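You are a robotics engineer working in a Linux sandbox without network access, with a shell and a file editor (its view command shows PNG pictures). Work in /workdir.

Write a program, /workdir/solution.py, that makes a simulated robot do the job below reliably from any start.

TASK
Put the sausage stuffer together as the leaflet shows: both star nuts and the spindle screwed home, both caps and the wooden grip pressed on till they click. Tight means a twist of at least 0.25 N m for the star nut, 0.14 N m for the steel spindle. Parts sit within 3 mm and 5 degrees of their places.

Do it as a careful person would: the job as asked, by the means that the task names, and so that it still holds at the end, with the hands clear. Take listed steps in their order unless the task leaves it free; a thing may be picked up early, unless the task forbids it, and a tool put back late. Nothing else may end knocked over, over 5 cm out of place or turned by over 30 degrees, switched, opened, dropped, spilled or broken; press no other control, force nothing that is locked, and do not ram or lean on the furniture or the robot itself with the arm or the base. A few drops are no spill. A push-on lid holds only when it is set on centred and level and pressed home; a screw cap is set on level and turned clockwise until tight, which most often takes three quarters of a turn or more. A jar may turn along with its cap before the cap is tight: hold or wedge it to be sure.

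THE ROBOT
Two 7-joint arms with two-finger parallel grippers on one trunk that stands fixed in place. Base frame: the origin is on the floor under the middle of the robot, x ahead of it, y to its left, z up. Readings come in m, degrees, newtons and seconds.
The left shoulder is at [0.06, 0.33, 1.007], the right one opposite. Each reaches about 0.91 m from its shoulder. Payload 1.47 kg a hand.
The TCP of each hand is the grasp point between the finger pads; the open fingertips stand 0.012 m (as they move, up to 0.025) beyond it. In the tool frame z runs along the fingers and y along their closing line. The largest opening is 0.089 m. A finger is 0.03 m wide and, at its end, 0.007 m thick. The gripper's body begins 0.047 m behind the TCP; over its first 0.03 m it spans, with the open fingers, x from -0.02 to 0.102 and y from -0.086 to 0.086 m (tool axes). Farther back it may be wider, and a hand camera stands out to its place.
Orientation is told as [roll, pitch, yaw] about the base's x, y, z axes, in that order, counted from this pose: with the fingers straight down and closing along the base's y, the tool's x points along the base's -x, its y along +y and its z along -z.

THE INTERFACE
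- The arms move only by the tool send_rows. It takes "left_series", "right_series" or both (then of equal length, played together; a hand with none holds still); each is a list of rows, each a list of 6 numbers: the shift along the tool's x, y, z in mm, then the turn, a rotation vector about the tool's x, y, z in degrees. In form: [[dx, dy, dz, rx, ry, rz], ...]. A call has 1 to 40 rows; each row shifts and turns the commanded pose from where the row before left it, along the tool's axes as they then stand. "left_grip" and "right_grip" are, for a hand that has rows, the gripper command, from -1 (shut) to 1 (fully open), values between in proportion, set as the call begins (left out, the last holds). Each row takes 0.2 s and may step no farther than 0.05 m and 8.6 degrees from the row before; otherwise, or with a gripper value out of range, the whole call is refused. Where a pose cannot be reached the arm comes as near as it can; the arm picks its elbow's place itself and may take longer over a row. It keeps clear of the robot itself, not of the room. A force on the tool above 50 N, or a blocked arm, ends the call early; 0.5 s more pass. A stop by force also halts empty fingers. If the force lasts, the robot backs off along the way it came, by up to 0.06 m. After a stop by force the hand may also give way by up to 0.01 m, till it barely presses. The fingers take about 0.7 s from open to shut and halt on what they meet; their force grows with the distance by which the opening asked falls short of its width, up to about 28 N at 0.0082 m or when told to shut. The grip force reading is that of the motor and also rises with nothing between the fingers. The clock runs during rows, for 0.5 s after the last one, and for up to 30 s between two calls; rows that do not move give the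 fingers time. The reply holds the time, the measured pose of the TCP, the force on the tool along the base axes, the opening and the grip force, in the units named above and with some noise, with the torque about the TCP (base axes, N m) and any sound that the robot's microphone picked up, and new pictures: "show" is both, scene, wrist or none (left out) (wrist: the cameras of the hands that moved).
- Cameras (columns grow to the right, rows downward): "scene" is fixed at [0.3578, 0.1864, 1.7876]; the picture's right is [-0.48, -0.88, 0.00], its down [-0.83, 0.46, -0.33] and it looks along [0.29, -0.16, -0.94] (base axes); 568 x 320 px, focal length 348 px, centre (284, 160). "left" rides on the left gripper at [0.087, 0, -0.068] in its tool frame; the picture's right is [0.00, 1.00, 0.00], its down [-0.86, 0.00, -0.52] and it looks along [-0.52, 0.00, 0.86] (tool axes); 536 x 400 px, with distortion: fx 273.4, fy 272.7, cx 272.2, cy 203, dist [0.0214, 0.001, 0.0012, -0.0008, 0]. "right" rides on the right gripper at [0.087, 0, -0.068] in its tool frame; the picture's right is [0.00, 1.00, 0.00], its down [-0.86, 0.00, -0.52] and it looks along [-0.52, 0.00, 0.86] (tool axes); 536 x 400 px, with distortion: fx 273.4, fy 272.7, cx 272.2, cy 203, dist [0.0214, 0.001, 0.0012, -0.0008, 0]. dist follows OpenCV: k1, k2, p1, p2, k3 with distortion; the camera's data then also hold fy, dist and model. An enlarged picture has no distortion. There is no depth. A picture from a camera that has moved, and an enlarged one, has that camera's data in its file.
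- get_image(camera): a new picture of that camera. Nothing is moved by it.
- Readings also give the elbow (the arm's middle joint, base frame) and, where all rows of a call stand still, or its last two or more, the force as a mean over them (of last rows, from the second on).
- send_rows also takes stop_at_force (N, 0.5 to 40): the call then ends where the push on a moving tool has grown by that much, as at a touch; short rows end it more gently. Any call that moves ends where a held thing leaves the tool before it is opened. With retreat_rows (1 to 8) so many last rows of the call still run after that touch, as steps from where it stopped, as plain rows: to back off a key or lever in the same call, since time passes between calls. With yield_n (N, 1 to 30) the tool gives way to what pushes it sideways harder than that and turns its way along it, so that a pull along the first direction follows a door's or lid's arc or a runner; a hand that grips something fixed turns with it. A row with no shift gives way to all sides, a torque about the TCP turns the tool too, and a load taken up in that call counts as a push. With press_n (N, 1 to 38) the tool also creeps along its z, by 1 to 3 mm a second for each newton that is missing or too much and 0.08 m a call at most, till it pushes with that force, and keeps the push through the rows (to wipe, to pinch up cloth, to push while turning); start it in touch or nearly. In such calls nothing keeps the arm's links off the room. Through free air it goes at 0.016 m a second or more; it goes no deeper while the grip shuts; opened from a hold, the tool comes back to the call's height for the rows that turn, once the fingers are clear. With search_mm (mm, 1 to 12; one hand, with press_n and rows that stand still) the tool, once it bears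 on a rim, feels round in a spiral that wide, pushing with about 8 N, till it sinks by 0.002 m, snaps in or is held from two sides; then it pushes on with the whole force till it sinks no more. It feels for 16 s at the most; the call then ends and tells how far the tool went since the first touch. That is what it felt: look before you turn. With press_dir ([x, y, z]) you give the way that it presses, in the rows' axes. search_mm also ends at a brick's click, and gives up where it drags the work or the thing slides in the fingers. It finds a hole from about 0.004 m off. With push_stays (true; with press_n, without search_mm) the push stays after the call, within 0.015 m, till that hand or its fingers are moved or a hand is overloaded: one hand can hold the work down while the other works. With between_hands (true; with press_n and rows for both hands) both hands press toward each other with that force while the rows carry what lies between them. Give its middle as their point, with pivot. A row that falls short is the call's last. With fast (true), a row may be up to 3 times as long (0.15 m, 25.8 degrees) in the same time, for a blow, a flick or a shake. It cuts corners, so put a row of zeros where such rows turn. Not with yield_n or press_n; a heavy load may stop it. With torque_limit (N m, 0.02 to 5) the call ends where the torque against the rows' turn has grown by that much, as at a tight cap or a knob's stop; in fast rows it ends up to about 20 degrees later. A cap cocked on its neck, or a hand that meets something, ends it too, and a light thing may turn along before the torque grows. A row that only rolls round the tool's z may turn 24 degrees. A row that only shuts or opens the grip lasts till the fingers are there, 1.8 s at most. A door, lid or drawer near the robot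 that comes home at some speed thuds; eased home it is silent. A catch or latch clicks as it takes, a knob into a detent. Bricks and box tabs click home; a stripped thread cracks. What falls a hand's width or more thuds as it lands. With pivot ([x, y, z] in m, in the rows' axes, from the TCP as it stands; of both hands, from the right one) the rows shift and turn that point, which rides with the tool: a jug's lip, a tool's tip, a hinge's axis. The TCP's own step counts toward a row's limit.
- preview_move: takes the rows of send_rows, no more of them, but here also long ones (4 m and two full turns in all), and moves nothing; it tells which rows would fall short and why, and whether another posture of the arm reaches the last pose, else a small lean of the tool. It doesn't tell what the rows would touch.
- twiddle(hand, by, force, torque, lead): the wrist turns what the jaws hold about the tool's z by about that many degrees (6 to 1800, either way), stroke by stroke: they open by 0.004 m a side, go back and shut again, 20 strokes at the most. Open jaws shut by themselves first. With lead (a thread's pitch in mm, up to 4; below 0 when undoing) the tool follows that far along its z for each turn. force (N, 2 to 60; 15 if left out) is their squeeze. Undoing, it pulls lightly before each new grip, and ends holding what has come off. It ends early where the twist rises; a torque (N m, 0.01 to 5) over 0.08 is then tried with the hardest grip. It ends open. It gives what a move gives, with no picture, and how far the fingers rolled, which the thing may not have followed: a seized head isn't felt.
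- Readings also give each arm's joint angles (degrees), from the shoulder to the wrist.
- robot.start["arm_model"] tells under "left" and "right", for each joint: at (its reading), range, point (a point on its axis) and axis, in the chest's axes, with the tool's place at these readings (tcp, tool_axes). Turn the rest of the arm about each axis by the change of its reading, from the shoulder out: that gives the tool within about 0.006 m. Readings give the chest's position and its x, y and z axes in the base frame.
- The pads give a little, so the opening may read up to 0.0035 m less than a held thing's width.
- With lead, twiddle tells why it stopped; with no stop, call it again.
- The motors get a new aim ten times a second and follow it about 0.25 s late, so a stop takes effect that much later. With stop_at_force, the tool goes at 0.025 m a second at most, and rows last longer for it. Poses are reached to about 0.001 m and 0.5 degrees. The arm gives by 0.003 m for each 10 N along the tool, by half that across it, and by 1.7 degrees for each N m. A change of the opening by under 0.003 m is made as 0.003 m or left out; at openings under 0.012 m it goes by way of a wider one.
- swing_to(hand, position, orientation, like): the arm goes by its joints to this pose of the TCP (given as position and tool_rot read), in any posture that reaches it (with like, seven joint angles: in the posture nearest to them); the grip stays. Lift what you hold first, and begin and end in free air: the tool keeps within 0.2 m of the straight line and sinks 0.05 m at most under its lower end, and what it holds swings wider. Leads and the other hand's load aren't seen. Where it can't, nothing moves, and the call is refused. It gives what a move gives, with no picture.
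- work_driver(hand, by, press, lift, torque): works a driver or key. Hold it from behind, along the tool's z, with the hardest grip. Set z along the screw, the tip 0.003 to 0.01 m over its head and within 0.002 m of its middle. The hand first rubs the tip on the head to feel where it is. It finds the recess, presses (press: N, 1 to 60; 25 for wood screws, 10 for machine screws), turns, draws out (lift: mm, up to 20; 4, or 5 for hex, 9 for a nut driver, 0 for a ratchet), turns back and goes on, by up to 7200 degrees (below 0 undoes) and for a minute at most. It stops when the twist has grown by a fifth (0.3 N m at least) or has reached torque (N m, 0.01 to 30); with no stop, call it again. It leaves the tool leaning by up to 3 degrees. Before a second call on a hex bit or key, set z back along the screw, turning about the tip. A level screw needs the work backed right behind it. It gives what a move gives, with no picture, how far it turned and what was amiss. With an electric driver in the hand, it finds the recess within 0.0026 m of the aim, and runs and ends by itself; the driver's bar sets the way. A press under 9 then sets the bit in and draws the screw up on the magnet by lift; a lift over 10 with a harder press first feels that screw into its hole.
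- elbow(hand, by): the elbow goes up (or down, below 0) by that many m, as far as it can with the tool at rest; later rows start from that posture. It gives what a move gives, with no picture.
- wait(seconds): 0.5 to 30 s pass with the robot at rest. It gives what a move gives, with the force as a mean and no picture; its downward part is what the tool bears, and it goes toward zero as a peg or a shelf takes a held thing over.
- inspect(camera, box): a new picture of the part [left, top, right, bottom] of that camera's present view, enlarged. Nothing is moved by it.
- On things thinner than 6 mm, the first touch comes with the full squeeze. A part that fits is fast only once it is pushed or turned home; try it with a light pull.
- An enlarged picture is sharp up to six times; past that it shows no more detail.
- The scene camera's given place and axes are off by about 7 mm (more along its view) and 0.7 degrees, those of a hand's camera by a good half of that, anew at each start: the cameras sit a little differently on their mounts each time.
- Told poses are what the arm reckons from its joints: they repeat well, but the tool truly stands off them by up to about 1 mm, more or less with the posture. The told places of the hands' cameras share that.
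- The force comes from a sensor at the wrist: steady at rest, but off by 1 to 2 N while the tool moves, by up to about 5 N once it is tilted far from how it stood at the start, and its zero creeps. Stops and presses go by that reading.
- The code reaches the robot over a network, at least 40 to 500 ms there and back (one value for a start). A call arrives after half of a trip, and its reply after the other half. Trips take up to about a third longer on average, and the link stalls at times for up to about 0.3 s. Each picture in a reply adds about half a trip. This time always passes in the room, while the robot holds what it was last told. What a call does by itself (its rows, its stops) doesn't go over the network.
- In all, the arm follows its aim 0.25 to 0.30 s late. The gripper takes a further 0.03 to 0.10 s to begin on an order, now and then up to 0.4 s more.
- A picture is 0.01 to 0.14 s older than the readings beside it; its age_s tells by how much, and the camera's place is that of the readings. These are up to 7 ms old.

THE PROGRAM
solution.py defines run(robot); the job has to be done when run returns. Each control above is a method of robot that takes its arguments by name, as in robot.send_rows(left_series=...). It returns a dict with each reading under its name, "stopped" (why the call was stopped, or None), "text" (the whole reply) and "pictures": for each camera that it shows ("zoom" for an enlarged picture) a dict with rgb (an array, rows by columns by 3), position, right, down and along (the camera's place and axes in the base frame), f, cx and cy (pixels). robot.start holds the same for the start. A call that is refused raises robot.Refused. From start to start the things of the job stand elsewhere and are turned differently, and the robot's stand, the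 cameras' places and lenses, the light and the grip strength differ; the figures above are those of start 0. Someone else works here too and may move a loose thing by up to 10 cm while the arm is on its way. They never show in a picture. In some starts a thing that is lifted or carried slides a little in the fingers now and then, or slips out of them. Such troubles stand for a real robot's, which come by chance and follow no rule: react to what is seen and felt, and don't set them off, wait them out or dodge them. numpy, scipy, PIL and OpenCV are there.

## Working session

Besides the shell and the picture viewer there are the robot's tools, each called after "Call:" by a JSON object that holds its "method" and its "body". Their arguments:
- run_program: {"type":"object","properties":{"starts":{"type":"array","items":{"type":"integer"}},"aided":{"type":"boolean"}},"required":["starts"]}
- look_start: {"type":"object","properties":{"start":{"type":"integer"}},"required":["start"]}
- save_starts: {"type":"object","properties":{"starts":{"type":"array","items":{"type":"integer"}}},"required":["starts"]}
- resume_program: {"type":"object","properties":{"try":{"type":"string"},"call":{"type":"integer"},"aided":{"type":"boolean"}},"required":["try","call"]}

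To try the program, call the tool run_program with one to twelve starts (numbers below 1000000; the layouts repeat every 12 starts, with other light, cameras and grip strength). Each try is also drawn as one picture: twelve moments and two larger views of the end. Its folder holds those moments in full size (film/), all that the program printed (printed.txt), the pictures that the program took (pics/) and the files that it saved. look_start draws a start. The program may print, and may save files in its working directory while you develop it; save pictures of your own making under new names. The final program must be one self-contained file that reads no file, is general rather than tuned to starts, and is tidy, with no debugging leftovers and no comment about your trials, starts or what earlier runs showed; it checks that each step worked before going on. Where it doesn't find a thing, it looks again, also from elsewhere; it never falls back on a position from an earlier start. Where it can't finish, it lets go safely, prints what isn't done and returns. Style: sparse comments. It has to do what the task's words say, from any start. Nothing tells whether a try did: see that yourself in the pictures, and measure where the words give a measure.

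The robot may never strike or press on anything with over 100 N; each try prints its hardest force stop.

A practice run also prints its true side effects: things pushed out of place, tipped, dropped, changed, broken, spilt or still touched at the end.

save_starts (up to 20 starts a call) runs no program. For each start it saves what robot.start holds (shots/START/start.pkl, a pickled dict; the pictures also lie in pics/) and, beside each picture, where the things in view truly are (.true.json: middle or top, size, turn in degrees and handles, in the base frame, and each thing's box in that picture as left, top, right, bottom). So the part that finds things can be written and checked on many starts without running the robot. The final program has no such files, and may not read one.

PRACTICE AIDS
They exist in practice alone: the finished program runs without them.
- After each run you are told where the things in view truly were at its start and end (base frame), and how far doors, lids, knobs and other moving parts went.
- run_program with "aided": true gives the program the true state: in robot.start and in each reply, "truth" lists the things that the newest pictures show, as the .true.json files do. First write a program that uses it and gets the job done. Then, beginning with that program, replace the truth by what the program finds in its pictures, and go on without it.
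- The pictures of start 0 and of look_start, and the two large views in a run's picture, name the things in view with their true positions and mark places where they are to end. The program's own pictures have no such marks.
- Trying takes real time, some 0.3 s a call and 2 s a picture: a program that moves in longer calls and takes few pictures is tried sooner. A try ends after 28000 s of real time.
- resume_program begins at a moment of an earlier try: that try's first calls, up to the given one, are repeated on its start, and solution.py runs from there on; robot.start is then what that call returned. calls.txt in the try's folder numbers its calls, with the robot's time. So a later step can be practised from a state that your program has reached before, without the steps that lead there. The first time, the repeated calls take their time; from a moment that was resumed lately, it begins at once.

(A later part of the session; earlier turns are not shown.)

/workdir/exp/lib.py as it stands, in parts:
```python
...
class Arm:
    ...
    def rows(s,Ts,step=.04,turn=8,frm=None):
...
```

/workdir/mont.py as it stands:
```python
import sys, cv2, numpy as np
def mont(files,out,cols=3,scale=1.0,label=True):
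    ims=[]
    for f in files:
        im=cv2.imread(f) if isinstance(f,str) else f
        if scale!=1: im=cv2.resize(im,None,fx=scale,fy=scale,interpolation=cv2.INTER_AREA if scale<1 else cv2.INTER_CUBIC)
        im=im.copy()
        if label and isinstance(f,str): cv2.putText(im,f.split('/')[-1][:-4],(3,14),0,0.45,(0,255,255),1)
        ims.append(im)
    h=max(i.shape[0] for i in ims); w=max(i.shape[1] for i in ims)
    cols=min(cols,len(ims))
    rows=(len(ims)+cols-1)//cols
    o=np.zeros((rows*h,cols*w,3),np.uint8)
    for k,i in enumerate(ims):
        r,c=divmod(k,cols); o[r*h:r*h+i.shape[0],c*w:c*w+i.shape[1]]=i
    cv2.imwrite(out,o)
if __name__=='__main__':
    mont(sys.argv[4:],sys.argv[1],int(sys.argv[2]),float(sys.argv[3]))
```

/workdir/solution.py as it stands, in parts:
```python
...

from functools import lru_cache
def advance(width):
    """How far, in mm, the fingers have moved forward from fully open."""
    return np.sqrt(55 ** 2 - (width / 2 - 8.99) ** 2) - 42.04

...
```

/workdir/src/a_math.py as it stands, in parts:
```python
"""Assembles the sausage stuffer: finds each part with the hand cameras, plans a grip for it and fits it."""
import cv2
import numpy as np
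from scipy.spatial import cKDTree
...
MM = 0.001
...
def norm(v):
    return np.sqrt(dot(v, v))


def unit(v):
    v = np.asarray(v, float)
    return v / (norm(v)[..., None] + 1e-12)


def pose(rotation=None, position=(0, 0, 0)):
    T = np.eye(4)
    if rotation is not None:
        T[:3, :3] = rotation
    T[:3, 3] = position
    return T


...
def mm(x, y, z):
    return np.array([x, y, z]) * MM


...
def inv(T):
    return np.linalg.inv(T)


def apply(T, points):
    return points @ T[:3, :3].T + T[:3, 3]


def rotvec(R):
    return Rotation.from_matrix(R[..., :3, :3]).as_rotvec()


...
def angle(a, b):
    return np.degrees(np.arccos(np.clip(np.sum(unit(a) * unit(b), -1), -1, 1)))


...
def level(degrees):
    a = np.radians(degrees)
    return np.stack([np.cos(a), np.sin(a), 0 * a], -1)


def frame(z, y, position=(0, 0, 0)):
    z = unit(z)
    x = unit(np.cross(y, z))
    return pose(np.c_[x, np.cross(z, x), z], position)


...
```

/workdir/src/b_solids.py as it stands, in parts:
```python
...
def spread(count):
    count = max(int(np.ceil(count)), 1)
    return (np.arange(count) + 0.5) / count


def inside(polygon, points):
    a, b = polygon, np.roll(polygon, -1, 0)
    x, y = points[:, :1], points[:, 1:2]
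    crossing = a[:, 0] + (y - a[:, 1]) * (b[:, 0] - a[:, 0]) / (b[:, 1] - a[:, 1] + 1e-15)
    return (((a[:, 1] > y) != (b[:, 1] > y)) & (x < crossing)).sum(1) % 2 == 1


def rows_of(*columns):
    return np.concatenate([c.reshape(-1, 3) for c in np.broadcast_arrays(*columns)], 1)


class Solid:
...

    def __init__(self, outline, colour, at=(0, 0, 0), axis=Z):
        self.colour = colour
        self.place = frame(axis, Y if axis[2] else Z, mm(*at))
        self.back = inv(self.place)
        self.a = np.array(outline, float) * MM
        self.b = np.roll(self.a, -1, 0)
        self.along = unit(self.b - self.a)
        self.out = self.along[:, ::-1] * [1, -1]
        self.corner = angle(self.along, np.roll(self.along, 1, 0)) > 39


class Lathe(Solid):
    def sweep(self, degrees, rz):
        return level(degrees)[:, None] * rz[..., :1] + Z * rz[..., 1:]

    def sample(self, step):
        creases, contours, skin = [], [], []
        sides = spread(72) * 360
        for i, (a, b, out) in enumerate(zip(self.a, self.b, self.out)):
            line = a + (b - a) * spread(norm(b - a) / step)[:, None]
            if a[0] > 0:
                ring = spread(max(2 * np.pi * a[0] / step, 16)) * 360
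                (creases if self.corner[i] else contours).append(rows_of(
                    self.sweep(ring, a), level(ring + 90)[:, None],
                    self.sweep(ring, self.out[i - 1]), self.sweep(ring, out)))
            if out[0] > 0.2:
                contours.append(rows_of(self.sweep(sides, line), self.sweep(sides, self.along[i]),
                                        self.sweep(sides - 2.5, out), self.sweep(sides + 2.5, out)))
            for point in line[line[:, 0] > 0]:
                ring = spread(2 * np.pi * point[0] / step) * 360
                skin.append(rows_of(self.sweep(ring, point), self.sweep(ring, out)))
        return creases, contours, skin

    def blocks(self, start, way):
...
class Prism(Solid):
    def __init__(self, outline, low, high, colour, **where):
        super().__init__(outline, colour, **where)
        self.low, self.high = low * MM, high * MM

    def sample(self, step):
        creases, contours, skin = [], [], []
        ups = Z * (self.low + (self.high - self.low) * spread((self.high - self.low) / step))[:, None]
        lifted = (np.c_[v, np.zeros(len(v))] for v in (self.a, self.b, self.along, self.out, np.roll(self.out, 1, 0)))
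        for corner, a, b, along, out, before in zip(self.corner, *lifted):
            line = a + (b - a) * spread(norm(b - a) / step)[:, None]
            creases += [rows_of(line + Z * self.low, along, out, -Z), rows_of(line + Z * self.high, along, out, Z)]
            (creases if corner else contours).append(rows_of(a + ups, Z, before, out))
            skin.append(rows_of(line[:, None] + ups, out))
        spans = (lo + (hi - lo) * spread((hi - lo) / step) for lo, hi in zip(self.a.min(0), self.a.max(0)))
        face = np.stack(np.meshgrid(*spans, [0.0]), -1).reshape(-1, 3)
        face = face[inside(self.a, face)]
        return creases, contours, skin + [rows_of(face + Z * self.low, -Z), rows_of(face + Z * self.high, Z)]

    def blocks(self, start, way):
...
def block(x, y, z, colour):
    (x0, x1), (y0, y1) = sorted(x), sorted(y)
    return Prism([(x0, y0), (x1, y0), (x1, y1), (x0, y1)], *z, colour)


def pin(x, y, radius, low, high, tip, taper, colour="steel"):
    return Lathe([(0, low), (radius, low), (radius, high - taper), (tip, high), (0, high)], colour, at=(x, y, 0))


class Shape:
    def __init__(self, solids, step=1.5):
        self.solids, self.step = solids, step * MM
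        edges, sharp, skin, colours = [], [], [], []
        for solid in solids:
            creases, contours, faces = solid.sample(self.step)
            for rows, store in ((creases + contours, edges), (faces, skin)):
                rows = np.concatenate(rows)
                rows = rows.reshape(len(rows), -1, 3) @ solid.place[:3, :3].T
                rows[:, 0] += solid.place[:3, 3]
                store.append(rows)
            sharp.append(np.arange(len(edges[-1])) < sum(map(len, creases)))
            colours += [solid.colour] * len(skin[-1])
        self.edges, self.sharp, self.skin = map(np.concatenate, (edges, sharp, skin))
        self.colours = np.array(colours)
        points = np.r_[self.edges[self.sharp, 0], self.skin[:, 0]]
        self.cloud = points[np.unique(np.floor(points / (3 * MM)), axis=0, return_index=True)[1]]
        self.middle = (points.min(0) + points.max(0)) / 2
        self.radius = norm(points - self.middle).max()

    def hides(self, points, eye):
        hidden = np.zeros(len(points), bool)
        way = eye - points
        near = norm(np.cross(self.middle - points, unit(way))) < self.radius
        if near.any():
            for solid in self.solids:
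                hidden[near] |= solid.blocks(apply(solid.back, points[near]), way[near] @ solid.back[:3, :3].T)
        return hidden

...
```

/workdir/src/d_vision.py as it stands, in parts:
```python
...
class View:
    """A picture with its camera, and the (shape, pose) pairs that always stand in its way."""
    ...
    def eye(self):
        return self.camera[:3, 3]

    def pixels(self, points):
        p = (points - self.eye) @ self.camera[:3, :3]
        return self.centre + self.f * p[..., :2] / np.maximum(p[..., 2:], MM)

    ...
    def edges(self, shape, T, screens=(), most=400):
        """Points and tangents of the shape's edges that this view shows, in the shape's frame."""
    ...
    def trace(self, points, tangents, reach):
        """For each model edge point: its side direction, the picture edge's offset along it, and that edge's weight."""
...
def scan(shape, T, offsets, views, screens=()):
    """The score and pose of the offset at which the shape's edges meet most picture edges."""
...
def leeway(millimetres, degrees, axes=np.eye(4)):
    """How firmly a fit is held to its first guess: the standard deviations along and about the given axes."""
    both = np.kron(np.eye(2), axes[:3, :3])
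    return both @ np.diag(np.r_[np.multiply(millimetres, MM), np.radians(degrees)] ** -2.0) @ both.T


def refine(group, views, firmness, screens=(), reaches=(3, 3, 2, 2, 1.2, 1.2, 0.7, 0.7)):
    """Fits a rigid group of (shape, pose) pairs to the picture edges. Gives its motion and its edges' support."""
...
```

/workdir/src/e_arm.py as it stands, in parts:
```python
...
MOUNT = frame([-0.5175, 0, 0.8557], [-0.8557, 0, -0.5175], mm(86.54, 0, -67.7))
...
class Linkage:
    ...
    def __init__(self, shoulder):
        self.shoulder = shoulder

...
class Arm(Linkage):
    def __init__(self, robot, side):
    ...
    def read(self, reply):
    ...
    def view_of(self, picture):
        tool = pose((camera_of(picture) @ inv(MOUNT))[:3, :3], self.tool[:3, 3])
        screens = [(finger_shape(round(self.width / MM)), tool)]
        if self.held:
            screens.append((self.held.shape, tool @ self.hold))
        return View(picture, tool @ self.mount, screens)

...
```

View /workdir/v/a.png

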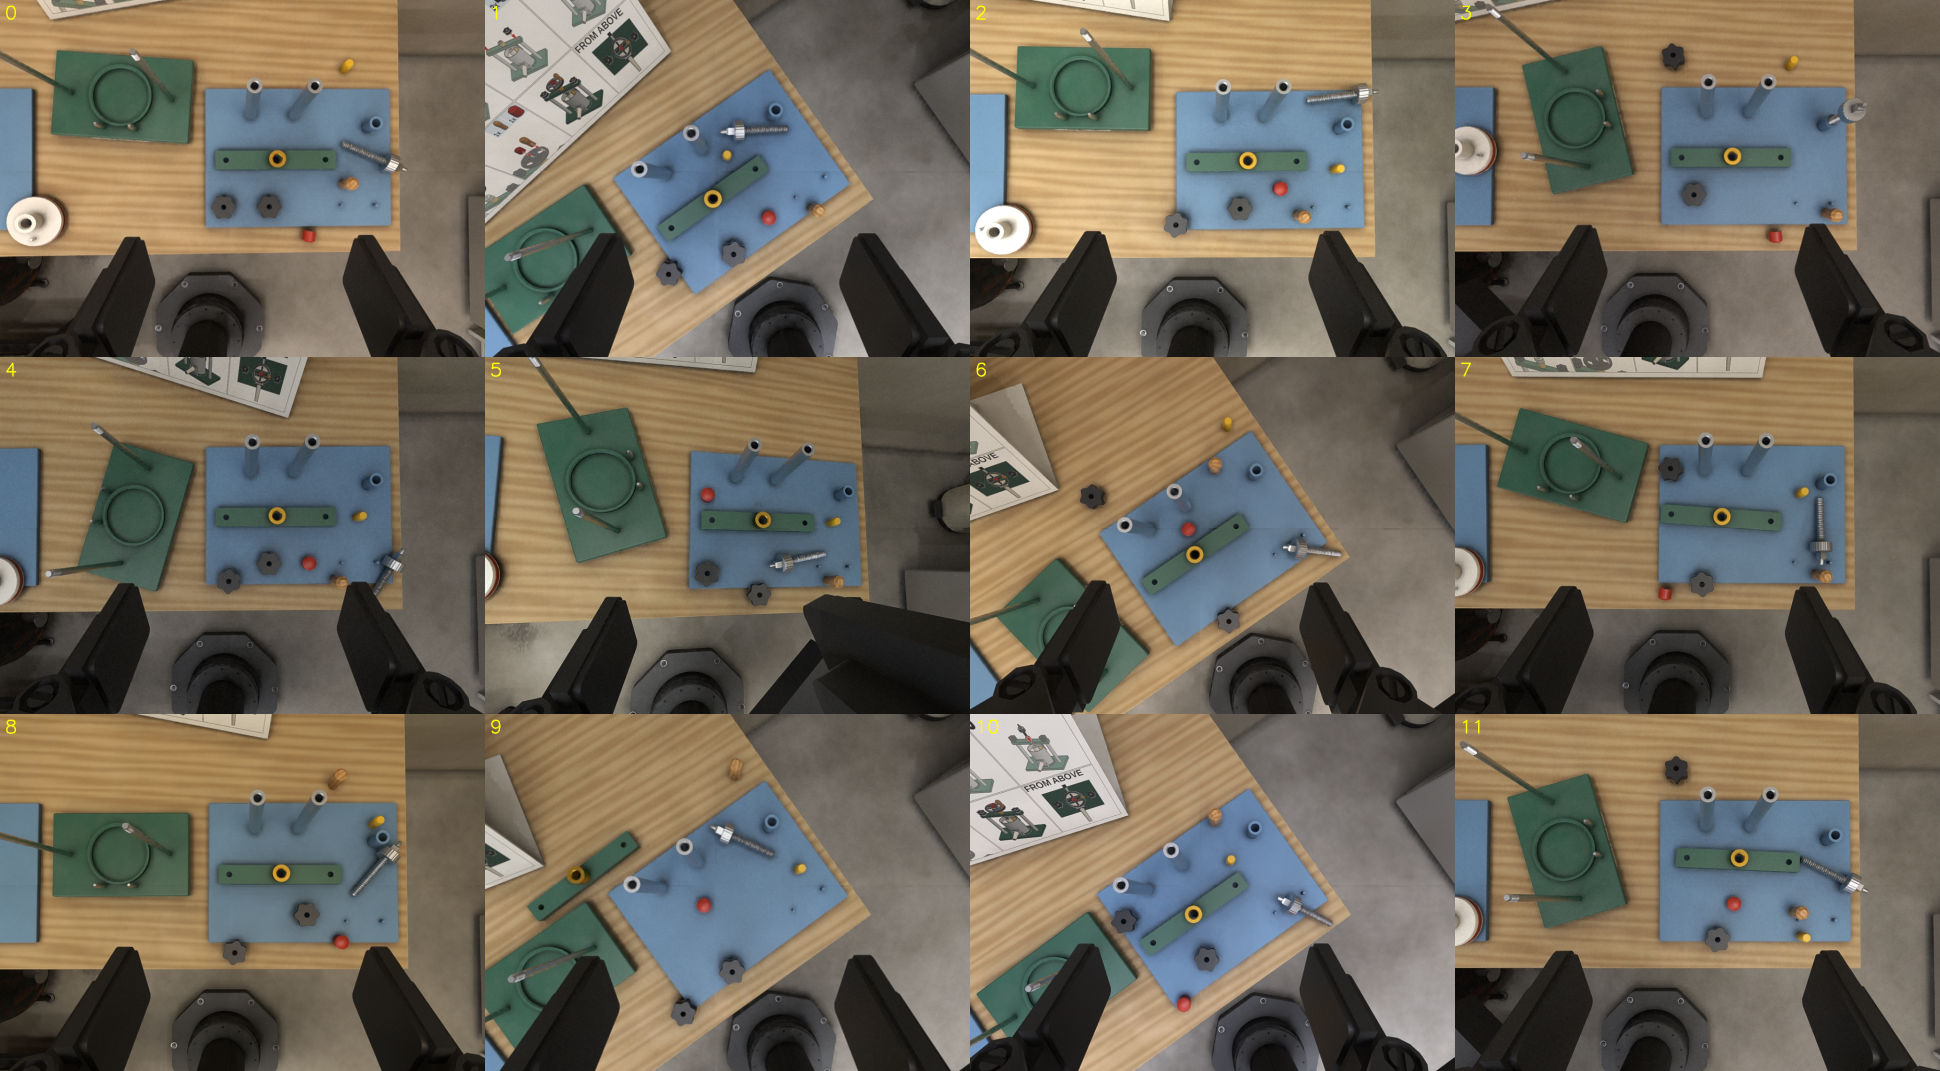

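```bash
cd /workdir && cat > src/c_parts.py <<'EOF'
# ---------------------------------------------------------------- the parts, in mm from the middle of their feet

BASE = Shape([block((-109.8, 109.8), (-67.8, 67.8), (4, 15.7), "green"),
              Lathe([(44, 16), (49, 16), (49, 23), (45.2, 23), (44, 21)], "green"),
              *[pin(x, 0, 3.9, 16, 169, 2.9, 3) for x in (-80, 80)],
              *[pin(x, -52.5, 3, 16, 40, 2, 2) for x in (-26, 26)]])
CANISTER = Shape([Lathe([(0, 0), (42.6, 0), (42.6, 100), (41.5, 100), (40, 97), (40, 3), (0, 3)], "steel"),
                  Lathe([(0, 50), (39.9, 50), (39.9, 59), (0, 59)], "pink"),
                  block((-21, 21), (-49.7, -41.5), (8, 48), "steel"), block((-21, 21), (-56.7, -49.7), (8, 11), "steel"),
                  *[block((s * 19, s * 21), (-54.5, -49.7), (11, 48), "steel") for s in (-1, 1)],
                  *[block((s * 12.5, s * 21), (-56.7, -54.5), (11, 48), "steel") for s in (-1, 1)],
                  *[block((-5, 5), (42, 60.5), z, "steel") for z in ((40.5, 46.3), (90.6, 95.8))],
                  block((-7.7, 7.7), (60.5, 78), (39, 99.7), "black")])
NOZZLE = Shape([Prism([(16.7, -14), (16.7, 14), (14, 16.7), (-14, 16.7), (-16.7, 14), (-16.7, -14), (-14, -16.7),
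                       (14, -16.7)], 0, 3, "white"), Lathe([(0, 3), (11, 3), (8, 87), (0, 87)], "white")], 1.0)
PISTON = Shape([Lathe([(0, 0), (38, 0), (39.25, 2), (39.25, 12), (0, 12)], "steel"),
                Lathe([(0, 12), (39.2, 12), (38, 14), (14, 14), (14, 36), (9.4, 36), (7.4, 34), (7.4, 18), (0, 18)], "white"),
                pin(27, 0, 2.5, 14, 23, 1.5, 2)], 1.2)
VENT_CAP = Shape([pin(0, 0, 7, 0, 26, 5.5, 2, "yellow")], 0.7)
TUBE = Shape([Lathe([(4.5, 1.5), (5.75, 0), (9, 0), (9, 130), (5.75, 130), (4.5, 128.5)], "steel")], 1.0)
CROSSBAR = Shape([block((-97, 97), (-15, 15), (0, 13.8), "green"),
                  Lathe([(6.5, 14), (13, 14), (13, 32), (8, 32), (6.5, 30.5)], "yellow"),
                  *[Lathe([(0, 13.8), (4.45, 13.8), (4.45, 13.9), (0, 13.9)], "steel", at=(x, 0, 0)) for x in (-80, 80)]], 1.2)
NUT = Shape([Prism([level(a)[:2] * (17.8 + 2.2 * level(6 * a)[0]) for a in np.arange(48) * 7.5], 7, 20, "black"),
             Lathe([(0, 0), (9, 0), (9, 7), (0, 7)], "black"),
             Lathe([(0, 20), (4.36, 20), (4.36, 20.1), (0, 20.1)], "black")], 1.0)
SPINDLE = Shape([Lathe([(0, 0), (4.4, 0), (5.8, 2), (5.8, 74.8), (16, 74.8), (16, 87.8), (0, 87.8)], "steel"),
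                 block((-5, 5), (-5, 5), (87.8, 100.3), "steel"), pin(0, 0, 3.1, 100.3, 110, 2, 2)], 0.8)
WHEEL = Shape([Lathe([(34, 2.5), (36, 0.5), (43, 0.5), (45, 2.5), (45, 10), (43, 12), (36, 12), (34, 10)], "black"),
               *[block(*sides[::order], z, "black") for s in (-1, 1) for order in (1, -1)
                 for *sides, z in (((s * 13.4, s * 34), (-3.85, 3.85), (2.3, 9.8)),)],
               Prism([(-13.4, -13.4), (13.4, -13.4), (13.4, 13.4), (-13.4, 13.4)], 0, 12, "black",
                     hole=[(-5.5, -5.5), (-5.5, 5.5), (5.5, 5.5), (5.5, -5.5)]),
               pin(39.4, 0, 3, 12, 26, 2, 2)], 1.0)
GRIP = Shape([Lathe([(0, 0), (8.45, 0), (8.4, 15.7), (10.45, 28), (9.5, 36), (5, 40), (0, 40)], "wood")], 0.8)
RED_CAP = Shape([Lathe([(0, 0), (11, 0), (11, 15), (6, 17.2), (0, 18)], "red")], 0.7)
BOARD = Shape([block((-155, 155), (-115, 115), (0, 8), "blue")], 4.0)
PEGS = Shape([Lathe([(6.55, 8), (10.6, 8), (10.6, 38), (6.55, 38)], "blue", at=(115, 50, 0)),
              *[pin(x, -80, 2.5, 8, 17, 2, 1, "blue") for x in (65, 115)]])


def advance(width):
    """How far, in mm, the fingers have moved forward from fully open."""
    return np.sqrt(55 ** 2 - (width / 2 - 8.99) ** 2) - 42.04


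@lru_cache(None)
def finger_shape(width):
    a, h = advance(width), width / 2
    boxes = [(13.88, h - 0.04, h + 1.17, a - 25, a + 10.91), (16.65, h + 1.17, h + 6.85, a - 26, a + 9.62),
             (8.66, h + 6.85, h + 13.8, a - 36, a + 1)]
    return Shape([block((-x, x), (s * y0, s * y1), z, "black") for x, y0, y1, *z in boxes for s in (-1, 1)])


EOF
python3 - <<'EOF'
p='/workdir/src/a_math.py';s=open(p).read()
s=s.replace("import cv2\n","from functools import lru_cache\n\nimport cv2\n")
open(p,'w').write(s)
p='/workdir/src/b_solids.py';s=open(p).read()
s=s.replace('''def inside(polygon, points):
    a, b = polygon, np.roll(polygon, -1, 0)
    x, y = points[:, :1], points[:, 1:2]
    crossing = a[:, 0] + (y - a[:, 1]) * (b[:, 0] - a[:, 0]) / (b[:, 1] - a[:, 1] + 1e-15)
    return (((a[:, 1] > y) != (b[:, 1] > y)) & (x < crossing)).sum(1) % 2 == 1


''','')
s=s.replace('''    def __init__(self, outline, colour, at=(0, 0, 0), axis=Z):
        self.colour = colour
        self.place = frame(axis, Y if axis[2] else Z, mm(*at))
        self.back = inv(self.place)
        self.a = np.array(outline, float) * MM
        self.b = np.roll(self.a, -1, 0)
        self.along = unit(self.b - self.a)
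        self.out = self.along[:, ::-1] * [1, -1]
        self.corner = angle(self.along, np.roll(self.along, 1, 0)) > 39
''','''    def __init__(self, outline, colour, at=(0, 0, 0), hole=()):
        self.colour, self.at = colour, mm(*at)
        loops = [np.array(loop) * MM for loop in (outline, hole) if len(loop)]
        last, self.a, self.b = (np.concatenate([np.roll(loop, k, 0) for loop in loops]) for k in (1, 0, -1))
        self.along = unit(self.b - self.a)
        self.before, self.out = (v[:, ::-1] * [1, -1] for v in (unit(self.a - last), self.along))
        self.corner = angle(self.before, self.out) > 39
''')
s=s.replace("self.sweep(ring, self.out[i - 1])","self.sweep(ring, self.before[i])").replace("self.out, np.roll(self.out, 1, 0)))","self.out, self.before))")
s=s.replace('''        self.low, self.high = low * MM, high * MM
''','''        self.low, self.high = low * MM, high * MM

    def covers(self, points):
        (x0, y0), (x1, y1), x, y = self.a.T, self.b.T, points[:, :1], points[:, 1:2]
        return (((y0 > y) != (y1 > y)) & (x < x0 + (y - y0) * (x1 - x0) / (y1 - y0 + 1e-15))).sum(1) % 2 == 1
''').replace("inside(self.a, ","self.covers(")
s=s.replace('''                rows = rows.reshape(len(rows), -1, 3) @ solid.place[:3, :3].T
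                rows[:, 0] += solid.place[:3, 3]
                store.append(rows)''','''                rows[:, :3] += solid.at
                store.append(rows.reshape(len(rows), -1, 3))''')
s=s.replace("solid.blocks(apply(solid.back, points[near]), way[near] @ solid.back[:3, :3].T)","solid.blocks(points[near] - solid.at, way[near])")
open(p,'w').write(s)
p='/workdir/src/e_arm.py';s=open(p).read()
s=s.replace("finger_shape(round(self.width / MM))","finger_shape(round(self.width / MM / 0.4) * 0.4)")
open(p,'w').write(s)
EOF
cat > exp/off.py <<'EOF'
import pickle,json,glob,sys,time,os
for f in sorted(glob.glob('/workdir/src/*.py')): exec(compile(open(f).read(),f,'exec'))
sys.path.insert(0,'/workdir')
from mont import mont
np.set_printoptions(precision=2,suppress=True,linewidth=200)
def truth(s):
    out={}
    for f in sorted(glob.glob(f'/workdir/shots/{s%12}/pics/*.true.json')):
        for t in json.load(open(f))['things']:
            l=out.setdefault(t['name'],[])
            if all(t['centre']!=u['centre'] for u in l): l.append(t)
    return out
def mkview(e,mount): return View(e['pic'],e['T']@mount,[(finger_shape(round(e['w']/MM/.4)*.4),e['T'])])
def calib(es):
    T=es[0]['T'];vs=[View(e['pic'],T@MOUNT) for e in es];S=finger_shape(88.8)
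    g=np.stack(np.meshgrid(*[np.arange(-14,14.1,1.5)*MM]*3),-1).reshape(-1,3)
    sc,T1=scan(S,T,g,vs)
    m,sup=refine([(S,T1)],vs,leeway([10]*3,[.5]*3),reaches=(1.5,1.5,1,1,.6,.6,.4,.4))
    return inv(m@T1)@T@MOUNT,sc,sup
def load(s):
    log=pickle.load(open(f'/workdir/data/s{s}.pkl','rb'));f=f'/workdir/data/m{s}.pkl'
    if not os.path.exists(f):
        pickle.dump({a:calib([e for e in log if e['tag']=='finger' and e['arm']==a])[0] for a in {e['arm'] for e in log if 'arm' in e}},open(f,'wb'))
    m=pickle.load(open(f,'rb'))
    return [mkview(e,m[e['arm']]) for e in log if e['tag']=='pan'],log
def draw(v,group,im=None,col=(0,255,0),screens=()):
    if im is None: im=v.rgb[:,:,::-1].copy()
    for k,(S,T) in enumerate(group):
        p,t=v.edges(S,T,[*group[:k],*group[k+1:],*screens])
        for x,y in v.pixels(apply(T,p)): cv2.circle(im,(int(x*8),int(y*8)),5,col,-1,cv2.LINE_AA,3)
    return im
EOF
cat > exp/t1.py <<'EOF'
exec(open('/workdir/exp/off.py').read())
ims=[]
for s in range(12):
    log=pickle.load(open(f'data/s{s}.pkl','rb'));fs=[e for e in log if e['tag']=='finger']
    for a in ('left','right'):
        es=[e for e in fs if e['arm']==a]
        if not es: continue
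        t=time.time();M,sc,sup=calib(es);d=inv(MOUNT)@M
        txt=f'{s} {a} {len(es)//2} {rotvec(d)*1e3} {d[:3,3]*1e3} {sc:.2f} {sup:.2f} |'
        for i in range(0,min(len(es),6),2):
            M1,sc,sup=calib(es[i:i+2]);d=M1@inv(M);txt+=f' {norm(rotvec(d))*1e3:.1f}mrad {norm(d[:3,3])*1e3:.2f}mm {sup:.2f};'
        print(txt)
        if s in(4,5) and a=='right':
            for e in es[:4]: ims.append(draw(View(e['pic'],e['T']@M),[(finger_shape(88.8),e['T'])]))
mont(ims,'v/a.png',4,.8)
EOF
time python3 exp/t1.py
```

```text
0 left 4 [3.73 7.21 5.35] [-2.44 -2.21 -2.41] 0.62 0.32 | 7.9mrad 0.71mm 0.38; 5.3mrad 0.15mm 0.29; 4.1mrad 0.09mm 0.34;
0 right 1 [ 2.86  1.59 -5.25] [ 4.09 -1.08 -1.18] 0.58 0.39 | 0.0mrad 0.00mm 0.39;
1 left 5 [ 8.07 -7.12  9.07] [-0.87  1.12  7.72] 0.66 0.36 | 8.6mrad 0.17mm 0.37; 7.6mrad 0.15mm 0.37; 8.0mrad 0.16mm 0.37;
2 left 3 [ 7.86  7.   -1.18] [ 0.7  -0.07 -0.03] 0.61 0.38 | 7.2mrad 0.71mm 0.28; 5.5mrad 0.44mm 0.27; 4.7mrad 0.08mm 0.47;
2 right 2 [6.63 3.35 1.55] [-0.75  2.2  -8.9 ] 0.67 0.31 | 1.6mrad 0.10mm 0.30; 11.5mrad 0.95mm 0.23;
3 left 3 [14.35 19.91  1.41] [-1.6  -2.48 11.25] 0.48 0.42 | 11.6mrad 0.20mm 0.41; 20.0mrad 0.78mm 0.33; 22.2mrad 0.70mm 0.34;
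3 right 2 [1.74 1.95 5.17] [ 0.04  1.58 -2.48] 0.64 0.40 | 0.5mrad 0.01mm 0.41; 0.5mrad 0.00mm 0.40;
4 left 3 [3.65 2.43 4.74] [ 1.23  1.27 -2.61] 0.63 0.40 | 2.9mrad 0.07mm 0.37; 1.6mrad 0.03mm 0.40; 1.2mrad 0.02mm 0.42;
4 right 2 [-4.42  1.74  2.97] [-4.18 -4.53 -8.15] 0.63 0.43 | 1.2mrad 0.03mm 0.43; 4.6mrad 0.19mm 0.37;
5 left 2 [4.43 0.17 2.1 ] [-0.68 -4.    0.22] 0.51 0.35 | 2.5mrad 0.09mm 0.43; 14.9mrad 0.99mm 0.21;
5 right 3 [10.55 11.41 -4.24] [-3.2  -0.69  3.13] 0.63 0.33 | 11.5mrad 0.30mm 0.28; 13.0mrad 0.20mm 0.34; 16.7mrad 0.27mm 0.44;
6 left 5 [ 0.65 -0.98 -0.3 ] [ 3.51  0.77 -8.01] 0.66 0.34 | 1.9mrad 0.04mm 0.35; 4.6mrad 0.15mm 0.35; 2.3mrad 0.05mm 0.34;
7 left 3 [11.35 15.87 -2.24] [ 3.53  1.1  -0.18] 0.60 0.29 | 11.4mrad 0.46mm 0.25; 20.7mrad 0.84mm 0.27; 16.4mrad 0.21mm 0.41;
7 right 2 [ 6.08 -5.93 13.67] [ 3.52  3.62 -2.19] 0.61 0.32 | 7.0mrad 0.21mm 0.30; 13.6mrad 0.65mm 0.37;
8 left 3 [ 2.22  6.74 -6.79] [-3.05  0.76  6.87] 0.61 0.30 | 12.2mrad 0.91mm 0.36; 2.4mrad 0.07mm 0.30; 12.0mrad 0.94mm 0.42;
8 right 2 [ 2.6  -0.28  2.2 ] [ 1.46  3.02 11.6 ] 0.36 0.25 | 11.9mrad 7.56mm 0.25; 7.7mrad 2.04mm 0.23;
9 left 5 [ 4.8  10.32  1.03] [ 0.6  -0.97 11.86] 0.58 0.45 | 9.5mrad 0.21mm 0.51; 8.9mrad 0.16mm 0.50; 9.1mrad 0.16mm 0.50;
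10 left 5 [ 3.81  3.13 -2.75] [ 4.67 -0.2  -1.6 ] 0.67 0.41 | 1.7mrad 0.05mm 0.41; 1.6mrad 0.03mm 0.40; 1.8mrad 0.04mm 0.41;
11 left 3 [2.08 3.37 5.31] [-6.14 -1.1  -8.62] 0.60 0.26 | 3.0mrad 0.05mm 0.24; 3.5mrad 0.45mm 0.30; 13.2mrad 0.71mm 0.28;
11 right 2 [-0.29 -6.28 14.92] [ 3.37 -0.7  10.63] 0.55 0.40 | 21.0mrad 1.44mm 0.41; 3.2mrad 0.09mm 0.38;
real	0m14.516s
user	0m13.686s
sys	0m1.027s
```

View /workdir/v/a.png

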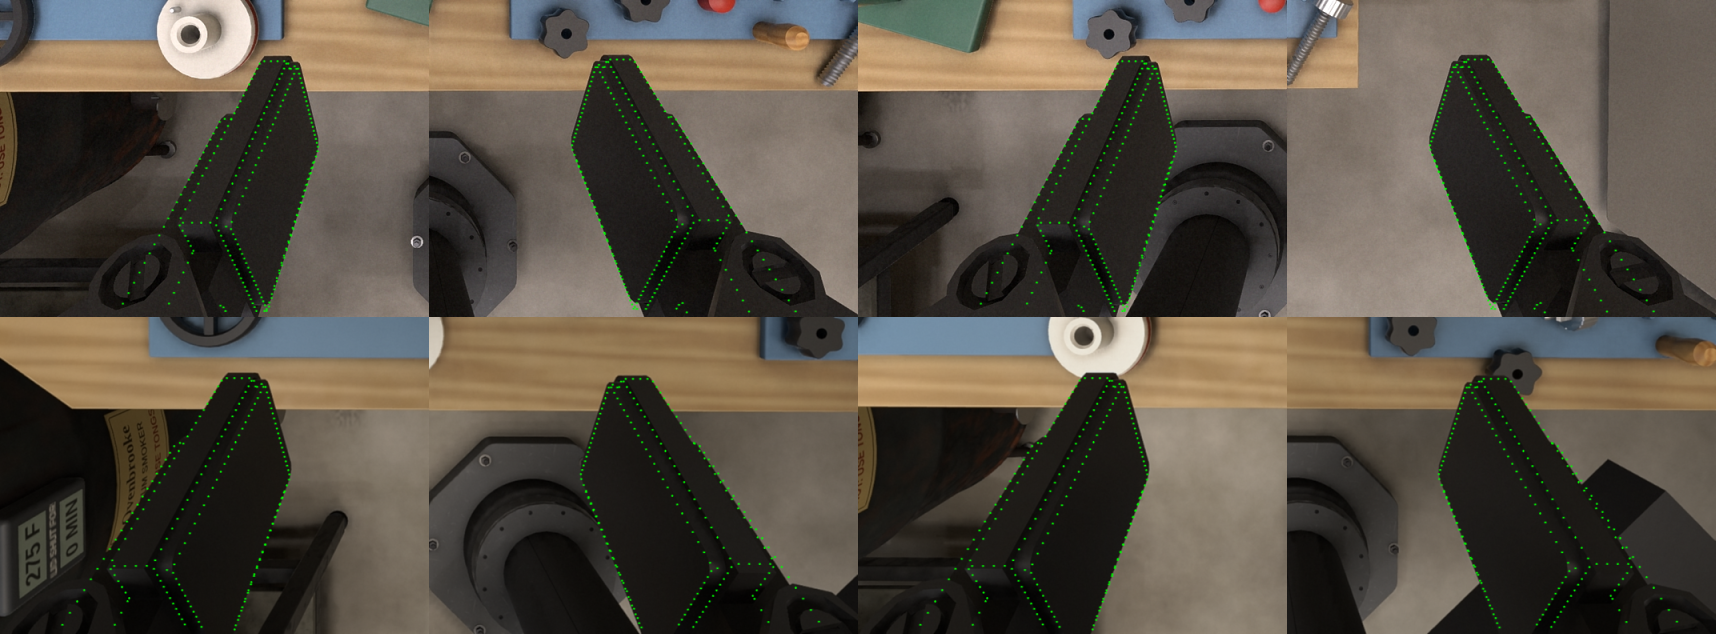

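```bash
cd /workdir && cat > exp/t2.py <<'EOF'
exec(open('/workdir/exp/off.py').read())
x,C=pickle.load(open('/workdir/exp/cal4.pkl','rb'))
log=pickle.load(open('data/s4.pkl','rb'));fs=[e for e in log if e['tag']=='finger']
segs=[((16.5,51.3,-22),(16.5,51.3,8)),((16.5,50.5,11),(16.5,46.3,11)),((12,44.4,10.9),(-12,44.4,10.9)),((-13.9,44.4,9),(-13.9,44.4,-22))]
ims=[]
for j,a in enumerate(('left','right')):
    M=MOUNT@pose(Rotation.from_rotvec(x[6*j:6*j+3]/1e3).as_matrix(),x[6*j+3:6*j+6]/1e3)
    es=[e for e in fs if e['arm']==a]
    for k,(p0,p1) in enumerate(segs):
      for i,sg in enumerate((-1,1)):
        R=[]
        for e in es[i::2]:
            v=View(e['pic'],M);A,B=mm(*p0)*[1,sg,1],mm(*p1)*[1,sg,1];p=A+(B-A)*spread(10)[:,None]
            side,off,w=v.trace(p,np.tile(unit(B-A),(10,1)),1.2*MM);R.append(np.where(w>.4,off*sg,np.nan))
            if k==0 and len(ims)<2 and e is es[i::2][-1]: ims.append((255*(v.rgb[:,:,::-1]/255)**.5).astype(np.uint8))
        print(a,k,sg,np.nanmedian(R,0)*1e3,side[5]*sg)
mont(ims,'v/a.png',2,1.5)
print([round(e['w']*1e3,1) for s in range(4) for e in pickle.load(open(f'data/s{s}.pkl','rb')) if e['tag']=='pan'])
EOF
python3 exp/t2.py 2>/dev/null
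```

```text
left 0 -1 [ 0.56  0.52  0.51  0.5   0.52 -0.09 -0.11 -0.11 -0.09 -0.11] [ 0.6 -0.8 -0. ]
left 0 1 [ 0.59  0.58  0.56  0.55  0.54 -0.35 -0.37 -0.34 -0.37 -0.39] [ 0.58  0.81 -0.  ]
left 1 -1 [-0.96 -0.94 -0.92 -0.91 -0.93 -0.93 -0.94 -0.93 -0.95 -0.96] [ 0.76 -0.    0.65]
left 1 1 [-0.85 -0.85 -0.86 -0.85 -0.85 -0.85 -0.85 -0.85 -0.85 -0.86] [0.76 0.   0.65]
left 2 -1 [ 0.02  0.02  0.01  0.   -0.    0.02  0.02  0.03  0.    0.01] [0.   0.88 0.48]
left 2 1 [0.42 0.41 0.41 0.4  0.4  0.4  0.4  0.39 0.38 0.38] [ 0.   -0.89  0.46]
left 3 -1 [0.06 0.07 0.07 0.09 0.1  0.13 0.07 0.11 0.14 0.12] [-0.41  0.91 -0.  ]
left 3 1 [0.41 0.41 0.4  0.39 0.33 0.4  0.4  0.38 0.39 0.39] [-0.4  -0.92 -0.  ]
right 0 -1 [-0.23  0.11  0.14  0.18  0.15  0.13  0.14  0.11  0.12  0.13] [ 0.51 -0.86 -0.  ]
right 0 1 [ 0.47  0.44  0.41  0.4   0.37 -0.43 -0.45 -0.45 -0.47 -0.48] [ 0.59  0.81 -0.  ]
right 1 -1 [-0.58 -0.44 -0.19 -1.25 -1.26 -1.26 -1.25 -1.25 -1.24 -1.28] [ 0.74 -0.    0.68]
right 1 1 [-1.06 -1.06 -1.06 -1.07 -1.07 -1.07 -1.07 -1.07 -1.08 -1.08] [0.74 0.   0.68]
right 2 -1 [-0.35 -0.35 -0.35 -0.35 -0.35 -0.34 -0.34 -0.34 -0.39 -0.35] [0.   0.91 0.42]
right 2 1 [0.31 0.3  0.29 0.29 0.28 0.27 0.26 0.24 0.24 0.23] [ 0.   -0.86  0.51]
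right 3 -1 [-0.07 -0.05  0.62 -0.01 -0.06 -0.05 -0.05 -0.03 -0.03 -0.04] [-0.34  0.94 -0.  ]
right 3 1 [0.45 0.46 0.45 0.45 0.46 0.46 0.45 0.46 0.45 0.45] [-0.42 -0.91 -0.  ]
[88.8, 88.8, 88.8, 88.8, 88.8, 88.9, 88.9, 88.9, 88.9, 88.9, 88.9, 88.9, 88.9, 88.9, 88.9, 88.9, 88.9, 88.9, 88.9, 88.9]
```

View /workdir/v/a.png

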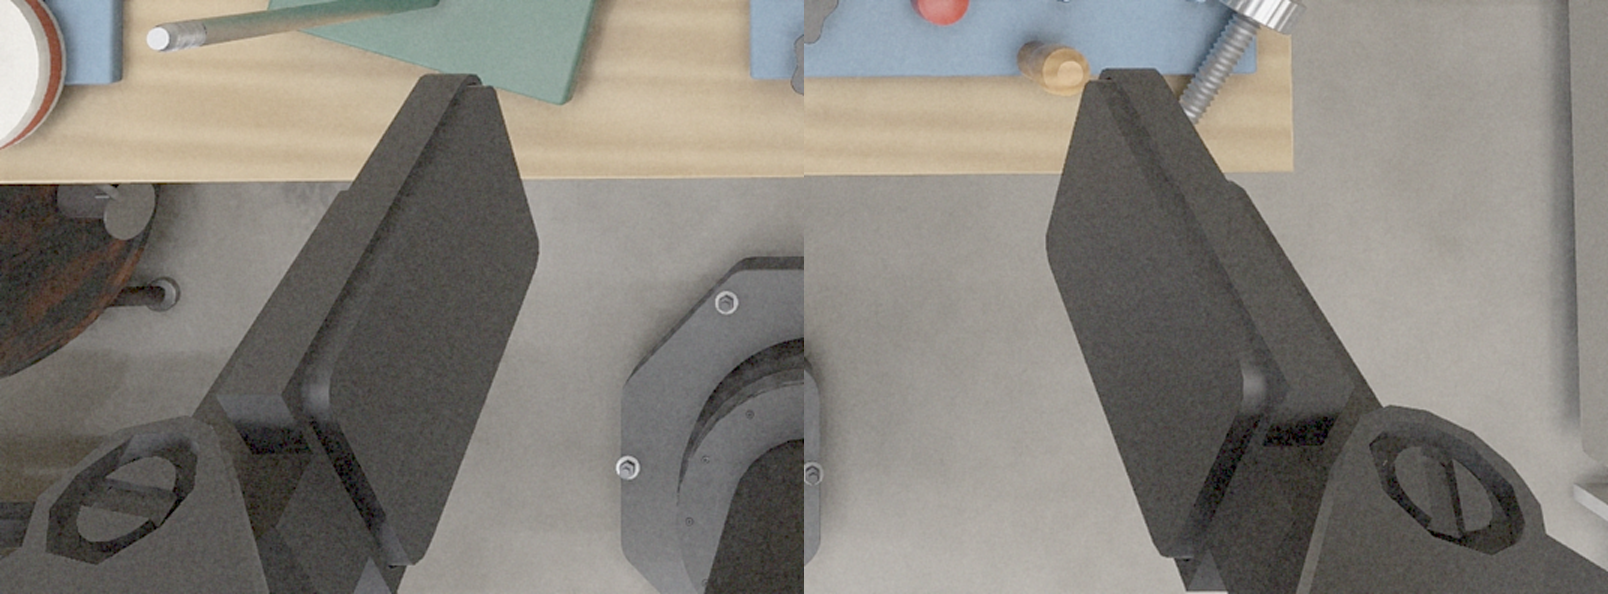

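```bash
cd /workdir && cat >> src/b_solids.py <<'EOF'

class Wire:
    """Straight edges alone, for fitting to a silhouette."""

    def __init__(self, lines):
        ends = np.array(lines) * MM
        self.edges = np.concatenate([rows_of(a + (b - a) * spread(20)[:, None], unit(b - a), Z, Z)
                                     for a, b in ends]).reshape(-1, 4, 3)
        self.middle = ends.mean((0, 1))

    def hides(self, points, eye):
        return np.zeros(len(points), bool)

    def outline(self, eye):
        return np.arange(len(self.edges))


EOF
cat > exp/t3.py <<'EOF'
exec(open('/workdir/exp/off.py').read())
segs=[((16.65,51.0,-4),(16.65,51.0,8)),((16.65,50.2,9.4),(16.65,46.8,9.4)),((11,44.4,10.9),(-11,44.4,10.9)),((-14,44.3,8),(-14,44.3,-21))]
S=Wire([np.array(l)*[1,s,1] for l in segs for s in (-1,1)])
def calib(es):
    vs=[View(e['pic'],MOUNT) for e in es]
    g=np.stack(np.meshgrid(*[np.arange(-16,16.1,1)*MM]*3),-1).reshape(-1,3)
    sc,T1=scan(S,np.eye(4),g,vs)
    m,sup=refine([(S,T1)],vs,leeway([10]*3,[2]*3),reaches=(1.5,1.5,1,1,.6,.6,.4,.4))
    return inv(m@T1)@MOUNT,sc,sup
for s in range(12):
    log=pickle.load(open(f'data/s{s}.pkl','rb'));fs=[e for e in log if e['tag']=='finger'];ms={}
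    for a in ('left','right'):
        es=[e for e in fs if e['arm']==a]
        if not es: continue
        t=time.time();M,sc,sup=calib(es);d=inv(MOUNT)@M;ms[a]=M
        txt=f'{s} {a} {len(es)//2} {rotvec(d)*1e3} {d[:3,3]*1e3} {sc:.2f} {sup:.2f} |'
        for i in range(0,min(len(es),6),2):
            M1,sc,sup=calib(es[i:i+2]);d=M1@inv(M);txt+=f' {norm(rotvec(d))*1e3:.1f}mrad {norm(d[:3,3])*1e3:.2f}mm {sup:.2f};'
        print(txt)
    pickle.dump(ms,open(f'data/m{s}.pkl','wb'))
EOF
time python3 exp/t3.py
```

```text
0 left 4 [-5.94  9.    5.9 ] [-2.22 -3.06 -3.03] 0.86 0.88 | 3.6mrad 0.05mm 0.78; 1.5mrad 0.02mm 0.85; 2.3mrad 0.01mm 0.91;
0 right 1 [4.48 0.63 5.08] [ 4.9  -0.18 -1.93] 0.84 0.91 | 0.0mrad 0.00mm 0.91;
1 left 5 [-4.05  4.12 -1.47] [-2.92  0.43  7.4 ] 0.89 0.94 | 0.6mrad 0.01mm 0.91; 0.5mrad 0.01mm 0.91; 0.4mrad 0.01mm 0.91;
2 left 3 [ 4.92  4.71 -0.72] [ 1.    0.57 -0.98] 0.83 0.85 | 2.0mrad 0.05mm 0.78; 1.5mrad 0.02mm 0.84; 1.4mrad 0.04mm 0.91;
2 right 2 [-7.69 -6.08 -0.89] [ 0.3   1.48 -9.42] 0.88 0.92 | 0.7mrad 0.01mm 0.91; 0.7mrad 0.01mm 0.90;
3 left 3 [ 2.34 10.3   3.86] [-0.35 -3.29 11.75] 0.79 0.86 | 0.6mrad 0.03mm 0.84; 1.6mrad 0.02mm 0.84; 1.0mrad 0.03mm 0.86;
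3 right 2 [-1.75  0.6   5.51] [ 0.22  2.15 -3.4 ] 0.88 0.91 | 0.3mrad 0.00mm 0.91; 0.1mrad 0.00mm 0.88;
4 left 3 [-2.69  2.32  5.55] [ 1.29  1.54 -3.45] 0.84 0.84 | 3.4mrad 0.05mm 0.79; 0.5mrad 0.02mm 0.80; 3.0mrad 0.02mm 0.89;
4 right 2 [-12.14   2.06   1.48] [-4.28 -4.32 -8.87] 0.87 0.91 | 1.1mrad 0.00mm 0.91; 1.0mrad 0.01mm 0.88;
5 left 2 [-2.27  0.82 -0.89] [-0.95 -3.71 -0.49] 0.71 0.71 | 0.2mrad 0.03mm 0.79; 19.2mrad 7.02mm 0.40;
5 right 3 [-5.83 -1.14 -5.78] [-1.79 -1.48  2.61] 0.85 0.89 | 0.9mrad 0.03mm 0.83; 0.5mrad 0.02mm 0.88; 2.1mrad 0.02mm 0.93;
6 left 5 [ -2.99   7.72 -10.4 ] [ 1.72  1.02 -8.61] 0.88 0.91 | 0.5mrad 0.01mm 0.89; 0.6mrad 0.01mm 0.89; 0.6mrad 0.01mm 0.89;
7 left 3 [-7.15  7.89 -3.9 ] [ 4.36  0.06 -0.55] 0.82 0.83 | 1.0mrad 0.05mm 0.80; 1.2mrad 0.01mm 0.78; 2.4mrad 0.04mm 0.90;
7 right 2 [-7.57  3.31  6.59] [ 1.86  2.71 -2.52] 0.87 0.88 | 0.5mrad 0.01mm 0.85; 0.8mrad 0.01mm 0.88;
8 left 3 [-3.17 -1.53  0.64] [-2.02  0.35  5.55] 0.85 0.86 | 1.0mrad 0.03mm 0.75; 0.9mrad 0.03mm 0.86; 1.5mrad 0.02mm 0.92;
8 right 2 [1.08 7.13 1.83] [-1.73 -3.26 16.25] 0.63 0.52 | 1.2mrad 0.03mm 0.50; 1.6mrad 0.02mm 0.52;
9 left 5 [-3.2   4.47  3.01] [ 1.36 -1.41 12.21] 0.88 0.93 | 0.7mrad 0.03mm 0.91; 0.3mrad 0.01mm 0.90; 0.5mrad 0.01mm 0.90;
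10 left 5 [1.15 1.87 0.14] [ 4.95  0.47 -2.56] 0.89 0.88 | 0.2mrad 0.02mm 0.86; 0.3mrad 0.00mm 0.86; 0.2mrad 0.00mm 0.86;
11 left 3 [-12.39  -0.46  -0.85] [-5.8  -2.12 -9.37] 0.85 0.86 | 2.4mrad 0.06mm 0.80; 1.4mrad 0.03mm 0.83; 3.7mrad 0.04mm 0.88;
11 right 2 [-4.86 -0.37  1.72] [ 1.72 -0.4   9.71] 0.86 0.91 | 0.6mrad 0.01mm 0.90; 0.1mrad 0.01mm 0.89;
real	0m41.369s
user	0m35.470s
sys	0m6.090s
```

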